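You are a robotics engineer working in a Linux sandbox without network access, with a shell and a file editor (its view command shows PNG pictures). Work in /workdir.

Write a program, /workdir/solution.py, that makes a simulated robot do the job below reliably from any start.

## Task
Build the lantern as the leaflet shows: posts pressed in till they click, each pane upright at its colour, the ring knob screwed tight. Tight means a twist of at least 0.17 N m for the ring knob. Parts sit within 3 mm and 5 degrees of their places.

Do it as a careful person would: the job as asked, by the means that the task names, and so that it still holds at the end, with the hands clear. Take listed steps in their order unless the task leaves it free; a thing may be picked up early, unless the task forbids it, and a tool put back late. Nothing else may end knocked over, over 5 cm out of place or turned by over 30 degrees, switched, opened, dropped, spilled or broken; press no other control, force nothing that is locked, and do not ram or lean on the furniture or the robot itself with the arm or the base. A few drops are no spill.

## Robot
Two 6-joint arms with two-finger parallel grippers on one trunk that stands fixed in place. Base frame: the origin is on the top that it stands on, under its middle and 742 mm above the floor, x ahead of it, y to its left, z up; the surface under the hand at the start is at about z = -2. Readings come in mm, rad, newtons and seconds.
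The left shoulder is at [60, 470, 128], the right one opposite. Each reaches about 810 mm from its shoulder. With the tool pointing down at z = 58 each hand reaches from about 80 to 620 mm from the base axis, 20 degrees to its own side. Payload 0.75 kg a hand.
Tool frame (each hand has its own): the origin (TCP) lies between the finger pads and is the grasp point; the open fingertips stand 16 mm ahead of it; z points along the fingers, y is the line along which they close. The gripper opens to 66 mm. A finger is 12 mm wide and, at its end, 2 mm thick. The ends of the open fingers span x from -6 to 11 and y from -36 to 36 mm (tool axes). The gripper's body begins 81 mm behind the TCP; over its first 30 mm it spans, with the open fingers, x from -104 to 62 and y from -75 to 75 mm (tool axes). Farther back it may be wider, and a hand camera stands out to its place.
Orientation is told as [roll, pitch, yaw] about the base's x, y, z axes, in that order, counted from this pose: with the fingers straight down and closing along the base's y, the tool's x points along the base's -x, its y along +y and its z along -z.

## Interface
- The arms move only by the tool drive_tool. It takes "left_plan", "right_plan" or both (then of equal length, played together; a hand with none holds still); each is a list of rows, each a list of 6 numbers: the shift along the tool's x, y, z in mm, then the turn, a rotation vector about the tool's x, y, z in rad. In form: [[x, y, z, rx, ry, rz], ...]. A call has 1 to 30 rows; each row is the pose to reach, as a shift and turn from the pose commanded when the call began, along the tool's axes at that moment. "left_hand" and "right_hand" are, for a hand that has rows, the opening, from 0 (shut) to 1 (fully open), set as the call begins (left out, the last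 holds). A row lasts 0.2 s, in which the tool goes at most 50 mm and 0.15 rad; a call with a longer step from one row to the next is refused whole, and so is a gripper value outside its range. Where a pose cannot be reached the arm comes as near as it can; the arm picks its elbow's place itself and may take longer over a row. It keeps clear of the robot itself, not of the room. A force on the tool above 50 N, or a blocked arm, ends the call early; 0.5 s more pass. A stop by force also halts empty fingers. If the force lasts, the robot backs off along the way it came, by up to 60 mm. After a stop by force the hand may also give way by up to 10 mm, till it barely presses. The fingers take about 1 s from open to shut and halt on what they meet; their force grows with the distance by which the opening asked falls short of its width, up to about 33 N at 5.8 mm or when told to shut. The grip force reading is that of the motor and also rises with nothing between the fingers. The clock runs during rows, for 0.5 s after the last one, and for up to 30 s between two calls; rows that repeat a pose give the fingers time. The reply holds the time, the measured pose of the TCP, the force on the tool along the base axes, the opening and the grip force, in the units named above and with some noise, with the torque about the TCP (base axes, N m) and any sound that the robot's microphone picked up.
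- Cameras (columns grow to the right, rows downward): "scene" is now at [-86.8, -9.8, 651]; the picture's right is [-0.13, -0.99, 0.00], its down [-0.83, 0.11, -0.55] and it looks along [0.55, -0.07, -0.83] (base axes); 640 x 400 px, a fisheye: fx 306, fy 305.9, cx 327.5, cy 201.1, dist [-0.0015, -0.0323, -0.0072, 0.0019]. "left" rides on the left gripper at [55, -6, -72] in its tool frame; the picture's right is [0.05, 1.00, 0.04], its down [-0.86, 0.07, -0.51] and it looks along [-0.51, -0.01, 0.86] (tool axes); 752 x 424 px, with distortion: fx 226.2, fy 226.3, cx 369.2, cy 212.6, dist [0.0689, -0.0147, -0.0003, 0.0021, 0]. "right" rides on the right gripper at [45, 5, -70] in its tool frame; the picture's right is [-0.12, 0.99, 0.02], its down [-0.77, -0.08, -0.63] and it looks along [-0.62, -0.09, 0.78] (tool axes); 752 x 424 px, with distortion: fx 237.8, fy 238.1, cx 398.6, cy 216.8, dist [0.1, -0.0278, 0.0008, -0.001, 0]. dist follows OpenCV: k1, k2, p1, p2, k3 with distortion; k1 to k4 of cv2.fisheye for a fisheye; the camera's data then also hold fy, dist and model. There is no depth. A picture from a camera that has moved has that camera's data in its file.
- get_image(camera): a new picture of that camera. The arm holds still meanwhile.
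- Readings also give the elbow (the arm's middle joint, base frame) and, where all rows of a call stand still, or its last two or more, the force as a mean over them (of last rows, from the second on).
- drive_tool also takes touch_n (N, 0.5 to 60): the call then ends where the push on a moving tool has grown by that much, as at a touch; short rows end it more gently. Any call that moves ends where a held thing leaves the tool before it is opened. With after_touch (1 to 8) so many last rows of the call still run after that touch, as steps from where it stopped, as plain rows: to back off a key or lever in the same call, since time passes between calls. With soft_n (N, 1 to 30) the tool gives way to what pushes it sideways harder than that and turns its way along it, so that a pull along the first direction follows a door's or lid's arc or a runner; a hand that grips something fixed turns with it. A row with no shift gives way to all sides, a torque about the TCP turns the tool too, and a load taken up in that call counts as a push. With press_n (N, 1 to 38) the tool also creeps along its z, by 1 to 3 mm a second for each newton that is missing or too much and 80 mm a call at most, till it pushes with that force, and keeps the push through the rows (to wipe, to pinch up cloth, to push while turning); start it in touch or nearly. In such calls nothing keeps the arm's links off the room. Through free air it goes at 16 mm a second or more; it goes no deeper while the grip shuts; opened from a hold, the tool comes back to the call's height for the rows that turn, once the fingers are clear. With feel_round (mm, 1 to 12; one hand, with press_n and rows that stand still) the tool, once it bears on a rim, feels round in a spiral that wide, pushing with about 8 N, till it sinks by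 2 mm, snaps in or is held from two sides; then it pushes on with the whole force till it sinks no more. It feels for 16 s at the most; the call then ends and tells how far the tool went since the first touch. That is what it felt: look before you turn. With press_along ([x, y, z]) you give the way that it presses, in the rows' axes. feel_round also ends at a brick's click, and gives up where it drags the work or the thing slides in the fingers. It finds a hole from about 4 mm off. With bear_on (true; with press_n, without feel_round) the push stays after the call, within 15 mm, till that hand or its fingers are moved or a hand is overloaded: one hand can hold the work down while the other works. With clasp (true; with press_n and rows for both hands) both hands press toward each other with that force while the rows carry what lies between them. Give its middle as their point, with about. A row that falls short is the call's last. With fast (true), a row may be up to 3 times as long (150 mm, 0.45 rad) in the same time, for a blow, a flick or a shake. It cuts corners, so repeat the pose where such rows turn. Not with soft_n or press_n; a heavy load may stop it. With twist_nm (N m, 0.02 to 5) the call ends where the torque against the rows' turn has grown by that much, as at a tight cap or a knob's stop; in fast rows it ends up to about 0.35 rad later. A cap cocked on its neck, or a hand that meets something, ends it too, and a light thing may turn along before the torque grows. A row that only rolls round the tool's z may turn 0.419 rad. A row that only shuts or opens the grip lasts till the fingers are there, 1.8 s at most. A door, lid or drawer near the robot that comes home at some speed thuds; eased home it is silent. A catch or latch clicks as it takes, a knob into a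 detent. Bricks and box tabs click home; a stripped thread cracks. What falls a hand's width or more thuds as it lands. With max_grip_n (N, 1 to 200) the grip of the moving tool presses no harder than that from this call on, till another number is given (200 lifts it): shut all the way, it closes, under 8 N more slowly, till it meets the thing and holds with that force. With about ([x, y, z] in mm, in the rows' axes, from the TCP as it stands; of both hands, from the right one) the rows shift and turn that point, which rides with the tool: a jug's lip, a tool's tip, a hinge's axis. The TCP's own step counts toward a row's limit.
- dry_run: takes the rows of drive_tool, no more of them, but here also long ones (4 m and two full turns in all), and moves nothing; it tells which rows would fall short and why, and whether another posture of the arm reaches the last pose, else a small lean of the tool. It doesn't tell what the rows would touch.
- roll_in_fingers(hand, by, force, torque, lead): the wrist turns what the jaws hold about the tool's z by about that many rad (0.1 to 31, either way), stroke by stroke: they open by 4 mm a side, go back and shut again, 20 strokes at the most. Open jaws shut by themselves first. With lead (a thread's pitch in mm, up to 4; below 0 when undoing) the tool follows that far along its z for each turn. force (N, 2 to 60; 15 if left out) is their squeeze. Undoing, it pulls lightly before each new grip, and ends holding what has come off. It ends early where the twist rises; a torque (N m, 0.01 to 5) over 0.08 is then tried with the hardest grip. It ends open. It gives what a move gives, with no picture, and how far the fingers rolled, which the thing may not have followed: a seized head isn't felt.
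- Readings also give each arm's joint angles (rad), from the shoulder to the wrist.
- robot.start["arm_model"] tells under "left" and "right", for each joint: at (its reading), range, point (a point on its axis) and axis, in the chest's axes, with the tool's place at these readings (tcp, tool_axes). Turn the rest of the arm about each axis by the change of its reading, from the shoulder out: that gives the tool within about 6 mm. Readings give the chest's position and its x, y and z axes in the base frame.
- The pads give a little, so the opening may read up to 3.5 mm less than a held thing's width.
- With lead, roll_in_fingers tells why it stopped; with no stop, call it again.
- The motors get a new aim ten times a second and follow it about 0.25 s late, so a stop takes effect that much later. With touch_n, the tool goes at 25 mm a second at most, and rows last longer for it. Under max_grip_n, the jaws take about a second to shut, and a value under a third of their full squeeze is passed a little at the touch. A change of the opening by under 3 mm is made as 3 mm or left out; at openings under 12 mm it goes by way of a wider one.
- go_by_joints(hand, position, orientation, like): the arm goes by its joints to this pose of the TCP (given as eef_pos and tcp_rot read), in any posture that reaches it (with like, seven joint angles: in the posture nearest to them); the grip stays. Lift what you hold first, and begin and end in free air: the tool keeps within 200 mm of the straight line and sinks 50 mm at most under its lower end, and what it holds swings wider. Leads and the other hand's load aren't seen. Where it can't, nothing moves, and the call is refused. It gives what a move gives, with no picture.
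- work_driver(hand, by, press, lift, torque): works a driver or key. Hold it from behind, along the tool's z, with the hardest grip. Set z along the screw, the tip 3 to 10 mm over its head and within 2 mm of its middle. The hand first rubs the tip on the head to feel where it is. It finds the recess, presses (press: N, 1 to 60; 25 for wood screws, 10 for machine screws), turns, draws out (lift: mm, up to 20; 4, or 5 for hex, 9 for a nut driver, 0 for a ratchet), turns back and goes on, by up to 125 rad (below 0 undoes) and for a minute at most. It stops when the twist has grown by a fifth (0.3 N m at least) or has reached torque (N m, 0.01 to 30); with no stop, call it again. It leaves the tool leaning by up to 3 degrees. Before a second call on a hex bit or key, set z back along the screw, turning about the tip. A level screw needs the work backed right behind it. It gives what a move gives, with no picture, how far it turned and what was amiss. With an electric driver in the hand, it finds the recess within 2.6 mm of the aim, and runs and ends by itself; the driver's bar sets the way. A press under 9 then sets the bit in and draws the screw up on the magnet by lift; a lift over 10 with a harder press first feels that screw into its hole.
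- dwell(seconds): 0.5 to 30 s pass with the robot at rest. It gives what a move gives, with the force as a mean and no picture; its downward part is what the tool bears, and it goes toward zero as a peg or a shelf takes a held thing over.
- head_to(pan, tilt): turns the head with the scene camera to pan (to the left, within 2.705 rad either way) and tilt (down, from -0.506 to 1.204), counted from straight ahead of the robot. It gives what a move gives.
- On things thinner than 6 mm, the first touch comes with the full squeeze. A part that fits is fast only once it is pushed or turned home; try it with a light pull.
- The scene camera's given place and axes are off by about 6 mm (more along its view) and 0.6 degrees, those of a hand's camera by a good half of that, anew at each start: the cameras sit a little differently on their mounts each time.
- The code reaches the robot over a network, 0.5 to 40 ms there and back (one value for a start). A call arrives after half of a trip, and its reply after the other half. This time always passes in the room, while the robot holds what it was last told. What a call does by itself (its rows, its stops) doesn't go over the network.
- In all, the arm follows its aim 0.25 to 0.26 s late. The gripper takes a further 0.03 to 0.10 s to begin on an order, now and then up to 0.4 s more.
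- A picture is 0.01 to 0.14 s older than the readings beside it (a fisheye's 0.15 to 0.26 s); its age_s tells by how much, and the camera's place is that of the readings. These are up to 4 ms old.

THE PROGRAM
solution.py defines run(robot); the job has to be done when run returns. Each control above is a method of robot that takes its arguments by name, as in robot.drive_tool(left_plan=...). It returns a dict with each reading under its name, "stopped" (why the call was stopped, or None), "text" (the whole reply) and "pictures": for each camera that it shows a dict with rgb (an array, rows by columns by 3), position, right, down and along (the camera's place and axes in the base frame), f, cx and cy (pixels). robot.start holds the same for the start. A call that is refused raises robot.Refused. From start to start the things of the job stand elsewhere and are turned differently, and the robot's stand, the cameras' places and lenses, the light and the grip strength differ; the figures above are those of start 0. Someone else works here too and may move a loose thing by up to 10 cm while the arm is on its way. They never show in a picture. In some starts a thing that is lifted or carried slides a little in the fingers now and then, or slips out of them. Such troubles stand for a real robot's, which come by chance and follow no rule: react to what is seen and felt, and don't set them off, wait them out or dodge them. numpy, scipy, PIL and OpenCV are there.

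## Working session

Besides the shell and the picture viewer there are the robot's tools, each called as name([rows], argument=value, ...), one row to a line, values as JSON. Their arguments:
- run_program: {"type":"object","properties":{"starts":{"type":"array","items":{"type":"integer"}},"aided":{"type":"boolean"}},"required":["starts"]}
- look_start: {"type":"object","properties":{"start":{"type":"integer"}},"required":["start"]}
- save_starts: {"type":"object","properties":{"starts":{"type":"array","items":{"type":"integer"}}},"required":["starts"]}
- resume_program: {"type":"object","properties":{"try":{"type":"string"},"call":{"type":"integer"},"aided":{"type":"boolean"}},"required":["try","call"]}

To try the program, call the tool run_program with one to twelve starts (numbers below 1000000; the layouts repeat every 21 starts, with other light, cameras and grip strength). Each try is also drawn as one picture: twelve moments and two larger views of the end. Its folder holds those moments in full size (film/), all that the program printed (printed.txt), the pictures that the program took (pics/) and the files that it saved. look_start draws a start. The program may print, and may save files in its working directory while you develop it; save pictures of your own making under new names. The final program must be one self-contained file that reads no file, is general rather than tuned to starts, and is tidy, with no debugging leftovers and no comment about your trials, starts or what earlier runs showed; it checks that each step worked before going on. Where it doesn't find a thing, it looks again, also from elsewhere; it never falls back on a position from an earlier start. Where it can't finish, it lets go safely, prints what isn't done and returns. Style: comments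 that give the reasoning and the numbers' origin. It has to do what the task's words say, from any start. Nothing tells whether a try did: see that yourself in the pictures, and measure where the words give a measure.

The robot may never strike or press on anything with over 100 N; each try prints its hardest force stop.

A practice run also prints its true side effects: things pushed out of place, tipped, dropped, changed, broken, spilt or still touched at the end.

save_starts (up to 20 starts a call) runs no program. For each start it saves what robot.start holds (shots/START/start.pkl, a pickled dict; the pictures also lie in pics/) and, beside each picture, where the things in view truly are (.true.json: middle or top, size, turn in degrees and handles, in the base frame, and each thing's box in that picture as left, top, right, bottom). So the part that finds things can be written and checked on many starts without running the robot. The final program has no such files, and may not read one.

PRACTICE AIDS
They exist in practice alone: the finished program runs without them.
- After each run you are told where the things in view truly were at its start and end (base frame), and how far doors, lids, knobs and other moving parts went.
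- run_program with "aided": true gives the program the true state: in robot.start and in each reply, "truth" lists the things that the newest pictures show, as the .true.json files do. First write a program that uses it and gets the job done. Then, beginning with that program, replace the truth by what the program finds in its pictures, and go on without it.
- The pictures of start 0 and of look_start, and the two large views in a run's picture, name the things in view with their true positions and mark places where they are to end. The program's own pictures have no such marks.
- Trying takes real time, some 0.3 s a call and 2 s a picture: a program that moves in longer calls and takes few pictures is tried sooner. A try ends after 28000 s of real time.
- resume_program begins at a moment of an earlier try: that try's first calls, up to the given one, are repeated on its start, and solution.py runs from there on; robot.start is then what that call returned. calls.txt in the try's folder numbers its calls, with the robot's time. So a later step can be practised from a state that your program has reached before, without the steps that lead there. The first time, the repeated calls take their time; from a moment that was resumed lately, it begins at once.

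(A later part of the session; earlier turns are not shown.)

run_program(starts=[0], aided=true)

```text
start 0: the program ran to its end; ended at 87 s after 72 calls; force stops 0; side effects: none; picture: runs/004_start0/film.png
truly, at the start (base frame, mm): lantern base middle [220.0, -166.0, 14.0], turned 169.0 degrees; lantern candle middle [339.0, 56.0, 30.0], turned 126.0 degrees; green pane middle [426.0, -14.0, 74.0], turned 9.0 degrees; yellow pane middle [432.0, -55.0, 74.0], turned 9.0 degrees; blue pane middle [439.0, -96.0, 74.0], turned 9.0 degrees; red pane middle [446.0, -137.0, 74.0], turned 9.0 degrees; top frame middle [251.0, 409.0, 4.0], turned 43.0 degrees; copper roof middle [370.0, -455.0, 35.0], turned -18.0 degrees; corner post middle [418.0, 309.0, 88.0], turned 83.0 degrees; corner post middle [413.0, 266.0, 88.0], turned -107.0 degrees; corner post middle [407.0, 223.0, 88.0], turned 83.0 degrees; corner post middle [402.0, 180.0, 88.0], turned 172.0 degrees; ring knob middle [233.0, 157.0, 7.0], turned -30.0 degrees; post holder middle [410.0, 245.0, 9.0], turned -97.0 degrees; pane holder middle [436.0, -77.0, 12.0], turned -81.0 degrees; lantern leaflet middle [622.0, -1.0, 137.0], turned -86.0 degrees
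truly, at the end (base frame, mm): lantern base middle [220.0, -166.0, 14.0], turned 169.0 degrees; green pane middle [426.0, -14.0, 74.0], turned 9.0 degrees; yellow pane middle [432.0, -55.0, 74.0], turned 9.0 degrees; blue pane middle [439.0, -96.0, 74.0], turned 9.0 degrees; red pane middle [446.0, -137.0, 74.0], turned 9.0 degrees; top frame middle [251.0, 409.0, 4.0], turned 43.0 degrees; copper roof middle [370.0, -455.0, 35.0], turned -18.0 degrees; corner post middle [418.0, 309.0, 88.0], turned 83.0 degrees; corner post middle [413.0, 266.0, 88.0], turned -107.0 degrees; corner post middle [407.0, 223.0, 88.0], turned 83.0 degrees; corner post middle [402.0, 180.0, 88.0], turned 172.0 degrees; pane holder middle [436.0, -77.0, 12.0], turned -81.0 degrees; lantern leaflet middle [622.0, -1.0, 137.0], turned -86.0 degrees; post holder middle [410.0, 245.0, 9.0], turned -97.0 degrees
body; short by 392.0 mm and 0.0 rad; no clear posture reaches the last pose from here)", 'left hand would fall short': "row 2 (row 2: the arm would meet the robot's body; short by 392.0 mm and 0.0 rad; no clear posture reaches the last pose from here)", 'truth': [{'name': 'lantern base', 'centre': [220.0, -166.0, 14.0], 'size': [144.0, 144.0, 31.0], 'yaw': 169.0, 'tilt': 0, 'foot_top_z': [-2.0, 29.0]}, {'name': 'lantern candle', 'centre': [339.0, 56.0, 30.0], 'size': [37.0, 37.0, 65.0], 'yaw': 126.0, 'tilt': 0, 'foot_top_z': [-2.0, 63.0]}, {'name': 'green pane', 'centre': [426.0, -14.0, 74.0], 'size': [101.0, 4.0, 137.0], 'yaw': 9.0, 'tilt': 2, 'foot_top_z': [5.0, 142.0]}, {'name': 'yellow pane', 'centre': [432.0, -55.0, 74.0], 'size': [101.0, 4.0, 137.0], 'yaw': 9.0, 'tilt': 1, 'foot_top_z': [5.0, 142.0]}, {'name': 'blue pane', 'centre': [439.0, -96.0, 74.0], 'size': [101.0, 4.0, 137.0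], 'yaw': 9.0, 'tilt': 1, 'foot_top_z': [5.0, 142.0]}, {'name': 'red pane', 'centre': [446.0, -137.0, 74.0], 'size': [101.0, 4.0, 137.0], 'yaw': 9.0, 'tilt': 1, 'foot_top_z': [5.0, 142.0]}, {'name': 'top frame', 'centre': [251.0, 409.0, 4.0], 'size': [139.0, 139.0, 13.0], 'yaw': 43.0, 'tilt': 0, 'foot_top_z': [-2.0, 11.0]}, {'name': 'copper roof', 'centre': [370.0, -455.0, 35.0], 'size': [148.0, 148.0, 75.0], 'yaw': -18.0, 'tilt': 0, 'foot_top_z': [-2.0, 73.0]}, {'name': 'corner post', 'centre': [418.0, 309.0, 88.0], 'size': [19.0, 19.0, 161.0], 'yaw': 83.0, 'tilt': 0, 'foot_top_z': [7.0, 168.0]}, {'name': 'corner post', 'centre': [413.0, 266.0, 88.0], 'size': [19.0, 19.0, 161.0], 'yaw': -107.0, 'tilt': 0, 'foot_top_z': [7.0, 168.0]}, {'name': 'corner post', 'centre': [407.0, 223.0, 88.0], 'size': [19.0, 19.0, 161.0], 'yaw': 83.0, 'tilt': 0, 'foot_top_z': [7.0, 168.0]}, {'name': 'corner post', 'centre': [402.0, 180.0, 88.0], 'size': [19.0, 19.0, 161.0], 'yaw': 172.0, 'tilt': 0, 'foot_top_z': [7.0, 168.0]}, {'name': 'ring knob', 'centre': [233.0, 157.0, 7.0], 'size': [38.0, 26.0, 51.0], 'yaw': -30.0, 'tilt': 106, 'foot_top_z': [-13.0, 26.0]}, {'name': 'pane holder', 'centre': [436.0, -77.0, 12.0], 'size': [163.0, 111.0, 28.0], 'yaw': -81.0, 'tilt': 0, 'foot_top_z': [-2.0, 26.0]}, {'name': 'lantern leaflet', 'centre': [622.0, -1.0, 137.0], 'size': [439.0, 201.0, 277.0], 'yaw': -86.0, 'tilt': 0, 'foot_top_z': [-2.0, 275.0]}, {'name': 'post holder', 'centre': [410.0, 245.0, 9.0], 'size': [185.0, 74.0, 22.0], 'yaw': -97.0, 'tilt': 0, 'foot_top_z': [-2.0, 20.0]}], 'pictures': {}}
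```

```bash
cd /workdir; ls runs/004_start0 runs/004_start0/pics | tr '\n' ' '; cut -c1-330 runs/004_start0/printed.txt | head -130
```

```text
runs/004_start0: calls.txt film film.png p000.pkl p001.pkl p002.pkl p003.pkl p004.pkl p005.pkl p006.pkl p007.pkl p008.pkl p009.pkl p010.pkl p011.pkl p012.pkl p013.pkl p014.pkl p015.pkl p016.pkl p017.pkl p018.pkl p019.pkl p020.pkl p021.pkl p022.pkl p023.pkl p024.pkl p025.pkl p026.pkl p027.pkl p028.pkl p029.pkl p030.pkl pics printed.txt solution.py  runs/004_start0/pics: 000_left.json 000_left.png 000_right.json 000_right.png 000_scene.json 000_scene.png 005_scene.json 005_scene.png 007_right.json 007_right.png 009_right.json 009_right.png 012_right.json 012_right.png 014_right.json 014_right.png 016_right.json 016_right.png 019_right.json 019_right.png 021_right.json 021_right.png 023_right.json 023_right.png 026_right.json 026_right.png 031_right.json 031_right.png 033_right.json 033_right.png 036_right.json 036_right.png 041_right.json 041_right.png 043_right.json 043_right.png 046_right.json 046_right.png 048_right.json 048_right.png 051_right.json 051_right.png 053_right.json 053_right.png 057_left.json 057_left.png 059_left.json 059_left.png 061_left.json 061_left.png 064_left.json 064_left.png 066_left.json 066_left.png 068_left.json 068_left.png 071_left.json 071_left.png 074_left.json 074_left.png 077_left.json 077_left.png 079_left.json 079_left.png 082_left.json 082_left.png 085_left.json 085_left.png ['Refused', 'start']
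move right [ 288. -100.  260.] err [-0.8  1.6 -5.8] [-0.63  0.4  -0.05] F [8.5, 13.3, 6.3] [-0.06, 0.13, -0.03] 66.0 None [] 0.7s
time: 1.4
left_eef_pos: [411.5, 318.7, 221.5]
left_tcp_rot: [0.006, 0.014, -0.004]
left_contact_force: [0.2, -0.5, 0.9]
left_wrist_torque: [0.16, 0.13, 0.0]
left_opening: 66.0
left_grip_force: 0.0
left_joint angles: [0.407, 0.089, 0.0, 1.484, 0.002, 1.585, 0.403]
left_elbow: [139.0, 436.0, 422.0]
right_eef_pos: [287.2, -98.4, 254.2]
right_tcp_rot: [-0.028, 0.016, 0.002]
right_contact_force: [8.5, 13.3, 6.3]
right_wrist_torque: [-0.06, 0.13, -0.03]
right_opening: 66.0
right_grip_force: 0.1
right_joint angles: [1.023, 0.307, 0.0, 1.068, 0.0, 1.798, 1.019]
right_elbow: [137.3, -344.0, 396.0]
right joints allow a turn about the tool's z of: [1.92, -4.014]
chest position: [-0.2, -0.0, 128.0]
chest axes: [[1.0, 0.0, 0.0], [0.0, 1.0, 0.0], [0.0, 0.0, 1.0]]
head pan, tilt: [-0.133, 0.984]
dict_keys(['stopped', 'text', 'time', 'left_eef_pos', 'left_tcp_rot', 'left_contact_force', 'left_wrist_torque', 'left_opening', 'left_grip_force', 'left_joint angles', 'left_elbow', 'right_eef_pos', 'right_tcp_rot', 'right_contact_force', 'right_wrist_torque', 'right_opening', 'right_grip_force', 'right_joint angles', 'right_el
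move right [ 300. -450.  260.] err [ 0.2 -0.4 -3. ] [0.8  0.29 0.05] F [6.3, 1.2, 5.0] [-0.08, 0.18, -0.04] 66.0 None [] 1.6s
time: 5.6
left_eef_pos: [411.5, 318.8, 221.5]
left_tcp_rot: [0.006, 0.014, -0.002]
left_contact_force: [-0.1, -0.6, 0.6]
left_wrist_torque: [0.15, 0.11, 0.0]
left_opening: 66.0
left_grip_force: 0.1
left_joint angles: [0.405, 0.089, 0.0, 1.484, 0.002, 1.585, 0.403]
left_elbow: [139.0, 436.0, 422.0]
right_eef_pos: [300.1, -450.8, 256.7]
right_tcp_rot: [0.0, 0.014, 0.003]
right_contact_force: [4.8, 1.7, 3.8]
right_wrist_torque: [-0.13, 0.15, -0.03]
right_opening: 66.0
right_grip_force: 0.0
right_joint angles: [0.08, -0.377, 0.0, 1.855, 0.0, 1.677, 0.075]
right_elbow: [5.1, -473.9, 429.1]
chest position: [-0.2, -0.0, 128.0]
chest axes: [[1.0, 0.0, 0.0], [0.0, 1.0, 0.0], [0.0, 0.0, 1.0]]
head pan, tilt: [0.0, 1.098] dict_keys(['stopped', 'text', 'time', 'left_eef_pos', 'left_tcp_rot', 'left_contact_force', 'left_wrist_torque', 'left_opening', 'left_grip_force', 'left_joint angles', 'left_elbow', 'right_eef_pos', 'right_tcp_rot', 'right_contact_force', 'right_wrist_torque', 'right_opening', 'right_grip_force', 'r
pic 0 scene  1.0s
taken dict_keys(['stopped', 'text', 'taken', 'truth', 'pictures'])
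move right [ 220.79 -164.64  137.07] err [-0.69 -6.26  2.23] [ 0.04 -0.16 -0.41] F [-2.7, -6.9, -2.7] [-0.18, 0.12, -0.03] 66.0 None [] 1.5s
pic 1 right base 0.6s
move right [ 228.05 -152.06   78.85] err [0.35 1.36 5.55] [ 0.79 -0.46 -0.13] F [0.3, 1.9, 4.5] [-0.16, 0.12, -0.02] 66.0 None [] 0.7s
pic 2 right base 0.7s
move right [ 237.72 -135.31  131.87] err [-0.42 -2.09  2.13] [ 0.35 -0.33  0.02] F [-4.8, -8.4, -2.1] [0.18, -0.09, 0.02] 66.0 None [] 0.7s
pic 3 right base 0.9s
move right [ 220.   -164.43  137.07] err [ 1.    1.03 -1.37] [-0.29 -0.17 -0.1 ] F [4.0, 9.5, 0.9] [-0.19, 0.02, 0.02] 66.0 None [] 0.9s
pic 4 right base 0.8s
move right [ 219.21 -164.64  137.07] err [ 1.79  1.24 -1.37] [ 0.    0.   -0.19] F [3.2, 7.3, -0.7] [0.19, -0.11, -0.02] 66.0 None [] 0.9s
pic 5 right base 0.9s
move right [ 221.36 -165.21  137.07] err [ 0.04  0.71 -0.67] [-0.04 -0.16  0.31] F [1.2, 3.5, -0.5] [0.08, -0.01, 0.01] 66.0 None [] 1.7s
pic 6 right base 1.0s
move right [ 208.68 -185.61  234.11] err [-2.18 -4.79 -5.31] [-0.4  0.1 -0.3] F [0.5, 0.4, -4.2] [0.18, -0.15, 0.01] 66.0 None [] 0.9s
pic 7 right base 0.7s
move right [ 220.   -248.38  130.29] err [-0.9   1.18  1.41] [ 0.49 -0.09  0.46] F [4.4, 2.8, 1.8] [-0.09, 0.11, 0.13] 66.0 None [] 1.1s
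pic 8 right base 1.2s
move right [ 220.   -275.93   69.37] err [1.5  1.93 3.53] [ 0.7  -0.59  0.38] F [2.1, 0.5, 3.3] [-0.21, -0.05, 0.0] 66.0 None [] 1.0s
pic 9 right base 1.1s
move right [ 220. -250.  150.] err [-1.4 -3.  -0.4] [ 0.74 -0.1  -0.01] F [-3.5, -5.6, -4.3] [0.15, -0.08, -0.02] 66.0 None [] 1.5s
move right [ 330. -450.  150.] err [-6.6  1.  -3.3] [1.03 0.63 0.28] F [-6.5, -0.7, -2.2] [0.04, 0.18, 0.02] 66.0 None [] 1.3s
move right [ 386.1  -455.    124.85] err [-3.4   2.3  -4.15] [1.03 0.69 0.11] F [-7.9, -0.4, -1.1] [-0.02, 0.18, -0.03] 66.0 None [] 1.0s
pic 10 right roof 0.6s
move right [ 345.02 -455.    112.54] err [-0.02  1.6  -2.34] [ 1.45  0.38 -0.04] F [6.9, 0.7, 0.8] [0.02, 0.22, -0.09] 66.0 None [] 1.1s
pic 11 right roof 0.6s
move right [ 390.24 -443.32   95.74] err [-3.64  1.42 -2.04] [ 1.4   0.21 -0.49] F [-7.5, -0.3, -1.4] [0.06, -0.21, -0.02] 66.0 None [] 1.2s
pic 12 right roof 1.0s
move right [ 330. -450.  230.] err [-3.6 -0.4 -7.5] [1.31 1.09 0.5 ] F [1.3, 0.6, -3.7] [0.08, -0.12, -0.01] 66.0 None [] 0.9s
move right [ 380. -100.  230.] err [-3.3 -1.1  0.7] [0.57 0.09 0.11] F [-9.6, -11.0, -7.5] [0.14, -0.08, 0.0] 66.0 None [] 1.5s
move right [ 464.3  -134.1   195.15] err [-2.1  -3.1  -0.55] [ 0.35  0.34 -0.29] F [-12.9, -10.2, -5.2] [-0.14, 0.06, -0.03] 66.0 None [] 1.1s
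pic 13 right pane 0.6s
move right [ 442.94 -140.65  215.65] err [ 0.46  0.85 -7.65] [-0.25  0.8  -0.1 ] F [11.8, 9.3, 3.7] [-0.18, 0.1, 0.0] 66.0 None [] 1.0s
pic 14 right pane 0.6s
move right [ 450.72 -166.77  229.43] err [-1.82 -3.23  1.07] [ 0.23  0.41 -0.23] F [-10.8, -5.7, -5.6] [-0.02, -0.18, -0.15] 66.0 None [] 1.1s
pic 15 right pane 1.2s
move right [400. -50. 230.] err [-2.  -1.1  0.8] [0.35 0.03 0.32] F [-6.9, -12.3, -5.0] [0.19, -0.02, 0.12] 66.0 None [] 1.7s
pic 16 right leaf 0.7s
move right [ 500. -130.  190.] err [ 1.5 -0.1 -6.7] [-0.32  0.7  -0.14] F [7.3, 9.2, -1.2] [-0.06, 0.07, -0.24] 66.0 None [] 0.9s
pic 17 right leaf 1.0s
move right [500. -30. 190.] err [-2.7 -0.2  1.3] [0.14 0.13 0.36] F [-6.6, -10.8, -2.3] [0.05, -0.13, 0.18] 66.0 None [] 0.8s
pic 18 right leaf 0.7s
move right [ 300. -450.  260.] err [ 0.  -1.7 -5.6] [ 0.92  0.92 -0.12] F [-0.9, 0.5, -4.8] [-0.04, -0.2, -0.01] 66.0 None [] 2.1s
move left [441.37 309.   200.74] err [-2.67  0.1  -0.44] [ 0.23  0.52 -0.17] F [-7.0, 1.8, -1.9] [0.02, 0.32, 0.02] 66.0 None [] 1.0s
pic 19 left post 0.6s
move left [447.8  305.34 190.63] err [ 0.6  -0.04  0.17] [ 0.22 -0.03 -0.03] F [-10.8, 4.7, -4.1] [-0.03, -0.27, 0.01] 66.0 None [] 0.6s
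pic 20 left post 0.6s
move left [427.02 298.26 205.33] err [ 0.38 -1.96 -3.43] [ 0.56  0.61 -0.05] F [8.0, -4.1, 3.9] [0.16, 0.21, -0.01] 66.0 None [] 1.1s
pic 21 left post 0.7s
move left [393.55 309.   208.66] err [ 1.05 -0.5  -0.46] [ 0.07  0.2  -0.02] F [6.3, -3.3, 1.9] [-0.24, 0.01, -0.2] 66.0 None [] 1.3s
pic 22 left post 1.0s
move left [350. 309.  60.] err [2.8 0.6 5.8] [-0.29 -0.91  0.3 ] F [0.0, -0.6, 2.9] [0.08, -0.14, 0.23] 66.0 None [] 1.0s
pic 23 left postfoot 0.6s
move left [280. 380. 100.] err [-3.1 -0.2 -0.9] [ 0.   -0.29  0.  ] F [-2.9, 1.7, -2.8] [-0.04, -0.25, -0.01] 66.0 None [] 1.1s
pic 24 left frame 0.6s
move left [310. 409.  40.] err [ 3.4 -0.9  4.6] [-0.29 -0.69  0.11] F [1.0, -0.7, 3.8] [0.1, 0.24, -0.04] 66.0 None [] 0.7s
pic 25 left frame 1.0s
move left [250. 200. 100.] err [ 2.3  5.7 -0.2] [ 0.14 -0.25  0.53] F [-3.4, 5.4, -1.9] [-0.23, -0.1, 0.04] 66.0 None [] 1.4s
move left [251.14 146.53  55.44] err [1.36 6.37 0.36] [ 0.91 -0.26 -0.08] F [-3.8, 6.5, 0.0] [0.3, 0.1, -0.02] 66.0 None [] 0.9s
pic 26 left knob 0.7s
move left [222.53 138.86  55.44] err [ 4.07  1.34 -3.34] [ 0.74 -0.55  0.48] F [2.7, -4.1, -2.1] [-0.11, -0.01, 0.01] 66.0 None [] 1.8s
pic 27 left knob 0.9s
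move left [207.48 171.73  60.16] err [ 3.62 -0.53  2.84] [-0.51 -0.75  0.23] F [1.4, -0.5, 3.0] [-0.01, 0.23, -0.11] 66.0 None [] 1.9s
pic 28 left knob 0.6s
move left [233.   186.47  60.16] err [-10.9   -8.37  -0.66] [ 0.09 -0.8  29.09] F [1.5, -5.3, -4.8] [-0.22, -0.15, 0.05] 66.0 None [] 1.1s
pic 29 left knob 1.0s
move left [250. 200. 250.] err [ -28.4  -15.4 -179.7] [-22.35 -40.88 -50.15] F [-1.4, -0.7, -1.6] [0.03, -0.15, 0.06] 66.0 None [] 0.7s
move left [500. 100. 200.] err [-227.9 -141.4   20.4] [-22.77 -40.67 -49.7 ] F [-0.9, 7.3, 3.0] [0.21, 0.16, -0.04] 66.0 None [] 1.5s
pic 30 left leaf 0.7s
{'stopped': None, 'text': "left hand would fall short: row 2 (row 2: the arm would meet the robot's body; short by 392.0 mm and 0.0 rad; no clear posture reaches the last pose from here)", 'left hand would fall short': "row 2 (row 2: the arm would meet the robot's body; short by 392.0 mm and 0.0 rad; no clear posture reaches the
```

```bash
cd /workdir; cat > dev/mont.py <<'EOF'
import sys,pickle,cv2,numpy as np
run=sys.argv[1]; ids=[int(x) for x in sys.argv[2].split(',')]; cols=int(sys.argv[3]) if len(sys.argv)>3 else 2
ims=[]
for i in ids:
    d=pickle.load(open(f'{run}/p{i:03d}.pkl','rb')); c,p=list(d['pictures'].items())[0]
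    im=p['rgb'][:,:,::-1]
    if c!='scene': im=im[::-1,::-1]
    im=cv2.resize(np.ascontiguousarray(im),(752,424)); cv2.putText(im,str(i),(5,25),0,.8,(0,255,255),2); ims.append(im)
while len(ims)%cols: ims.append(ims[0]*0)
cv2.imwrite(sys.argv[4] if len(sys.argv)>4 else 'v/a.png',np.vstack([np.hstack(ims[r:r+cols]) for r in range(0,len(ims),cols)]))
EOF
python3 dev/mont.py runs/004_start0 2,9,10,11,13,15,17,18 2 v/a.png; python3 dev/mont.py runs/004_start0 19,20,22,23,25,26,27,28 2 v/b.png
```

```text
(no output)
```

View /workdir/v/a.png

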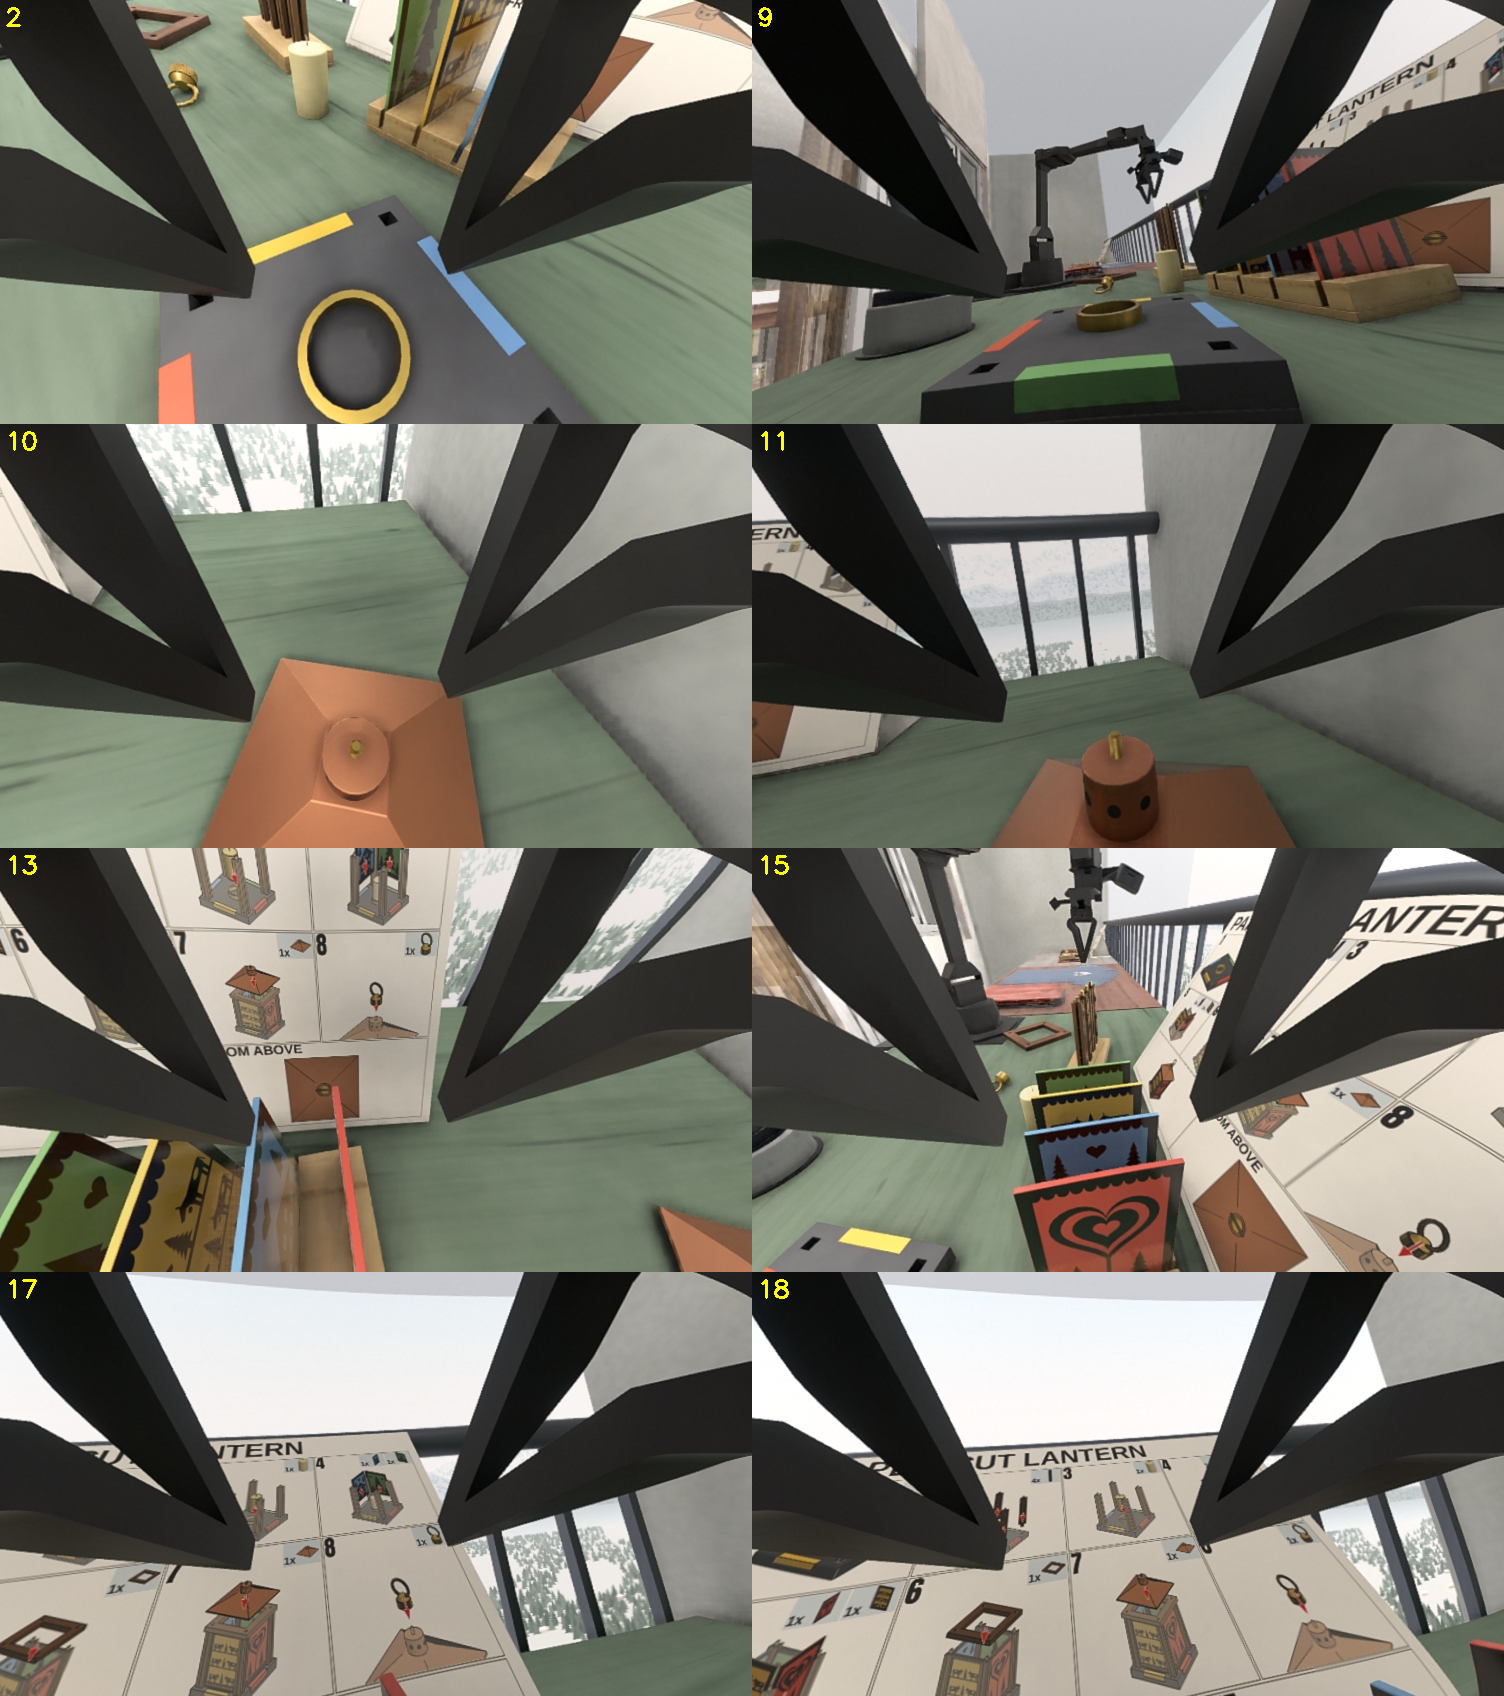

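View /workdir/v/b.png

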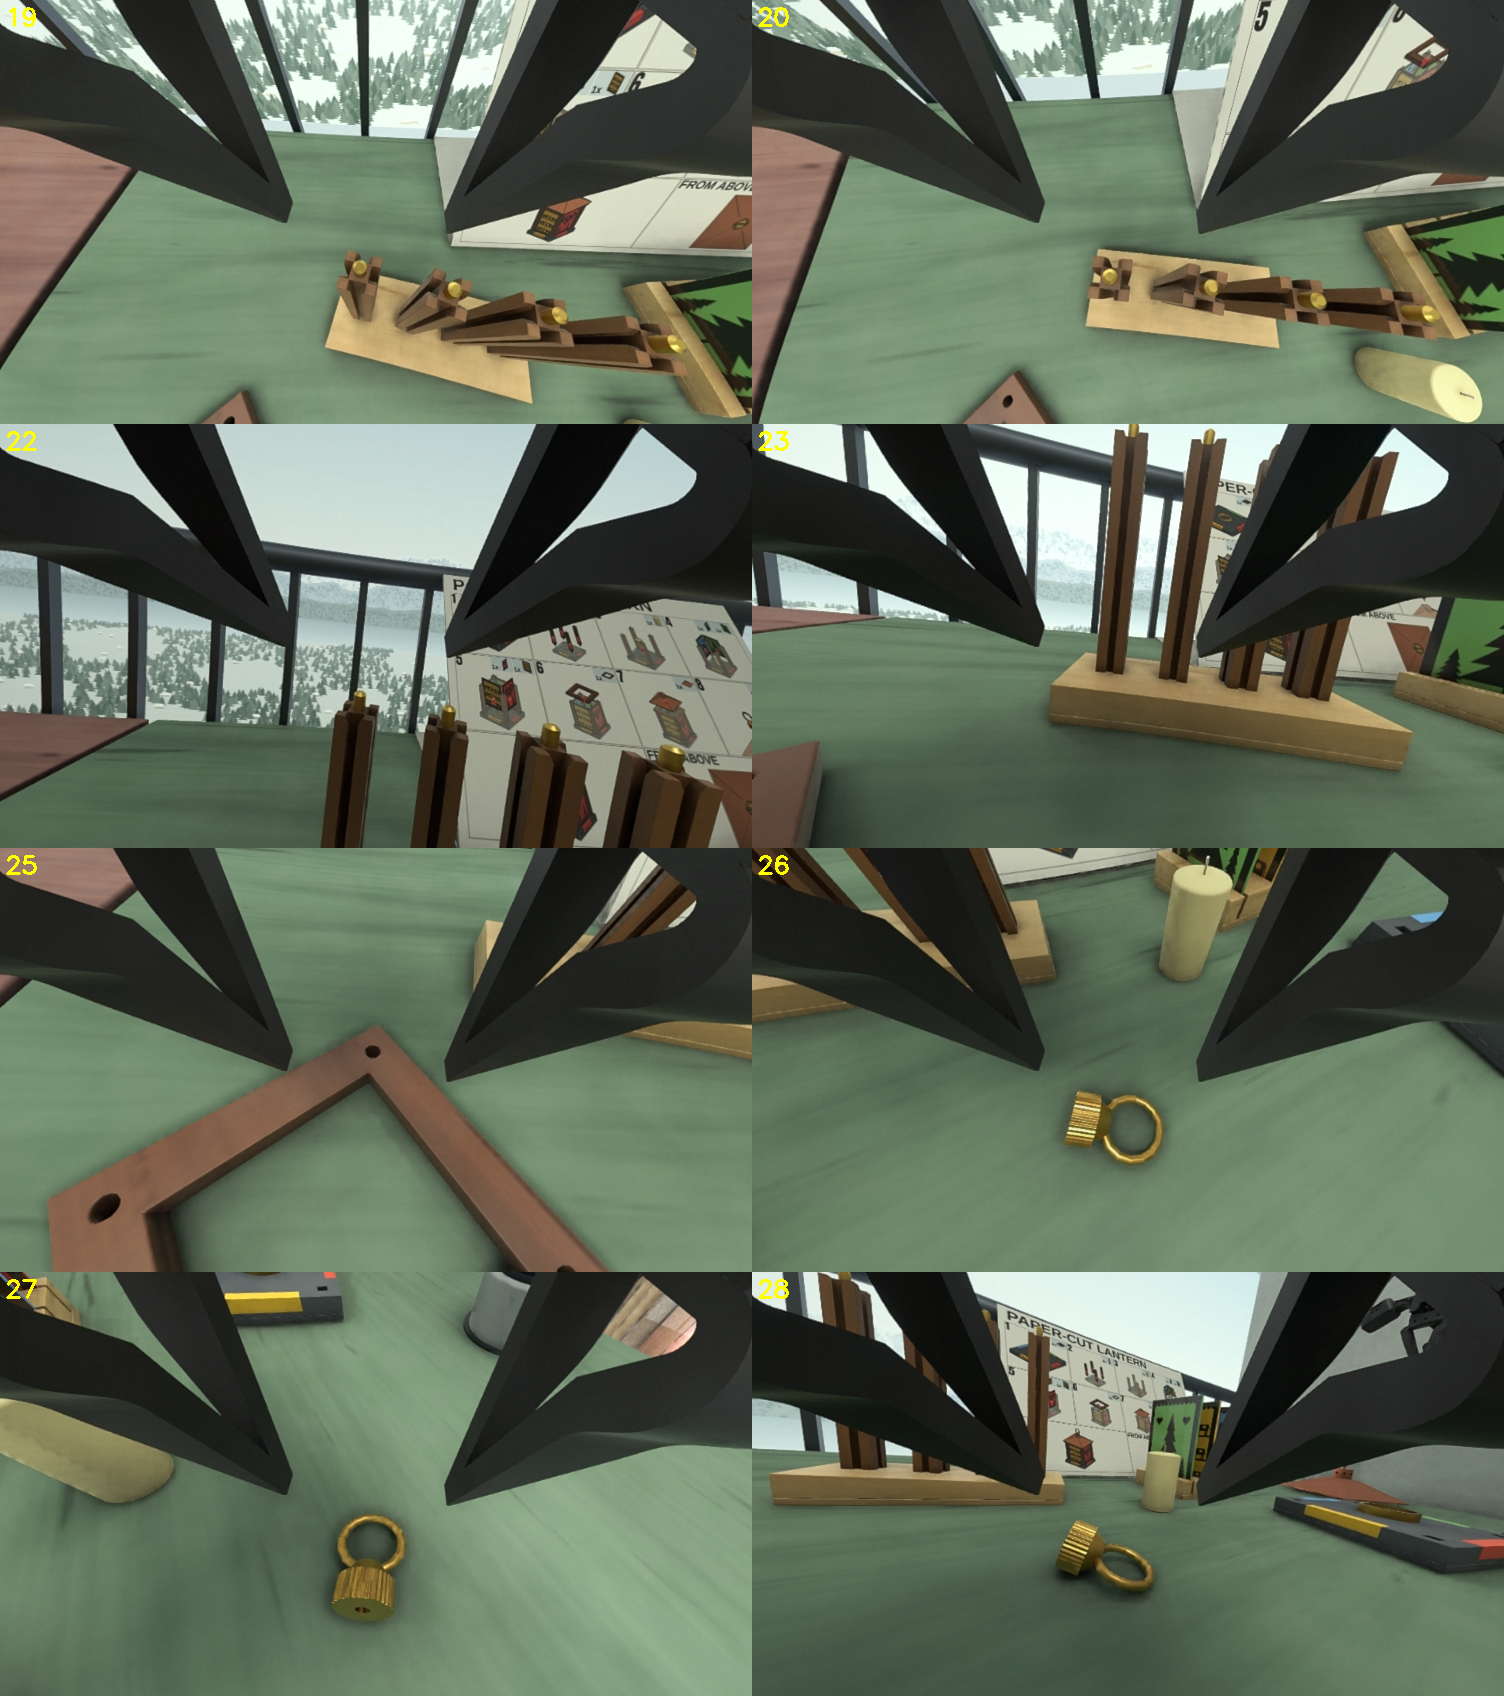

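```bash
cd /workdir; cat > dev/crop.py <<'EOF'
import sys,pickle,cv2,numpy as np
# usage: crop.py run cols id:x,y,w ...   (coords in flipped picture)
run=sys.argv[1]; cols=int(sys.argv[2]); ims=[]
for a in sys.argv[3:]:
    i,r=a.split(':'); x,y,w=map(int,r.split(','))
    d=pickle.load(open(f'{run}/p{int(i):03d}.pkl','rb')); c,p=list(d['pictures'].items())[0]
    im=p['rgb'][:,:,::-1]
    if c!='scene': im=im[::-1,::-1]
    k=450/w; M=np.array([[k,0,225-k*x],[0,k,175-k*y]])
    im=cv2.warpAffine(np.ascontiguousarray(im),M,(450,350),flags=cv2.INTER_CUBIC); im=(255*(im/255.)**.7).astype(np.uint8); cv2.putText(im,i,(5,25),0,.8,(0,255,255),2); ims.append(im)
while len(ims)%cols: ims.append(ims[0]*0)
cv2.imwrite('v/a.png',np.vstack([np.hstack(ims[r:r+cols]) for r in range(0,len(ims),cols)]))
EOF
python3 dev/crop.py runs/004_start0 3 20:358,277,80 22:670,345,140 9:480,370,180 27:300,30,130 28:355,285,130 28:620,250,240
```

```text
(no output)
```

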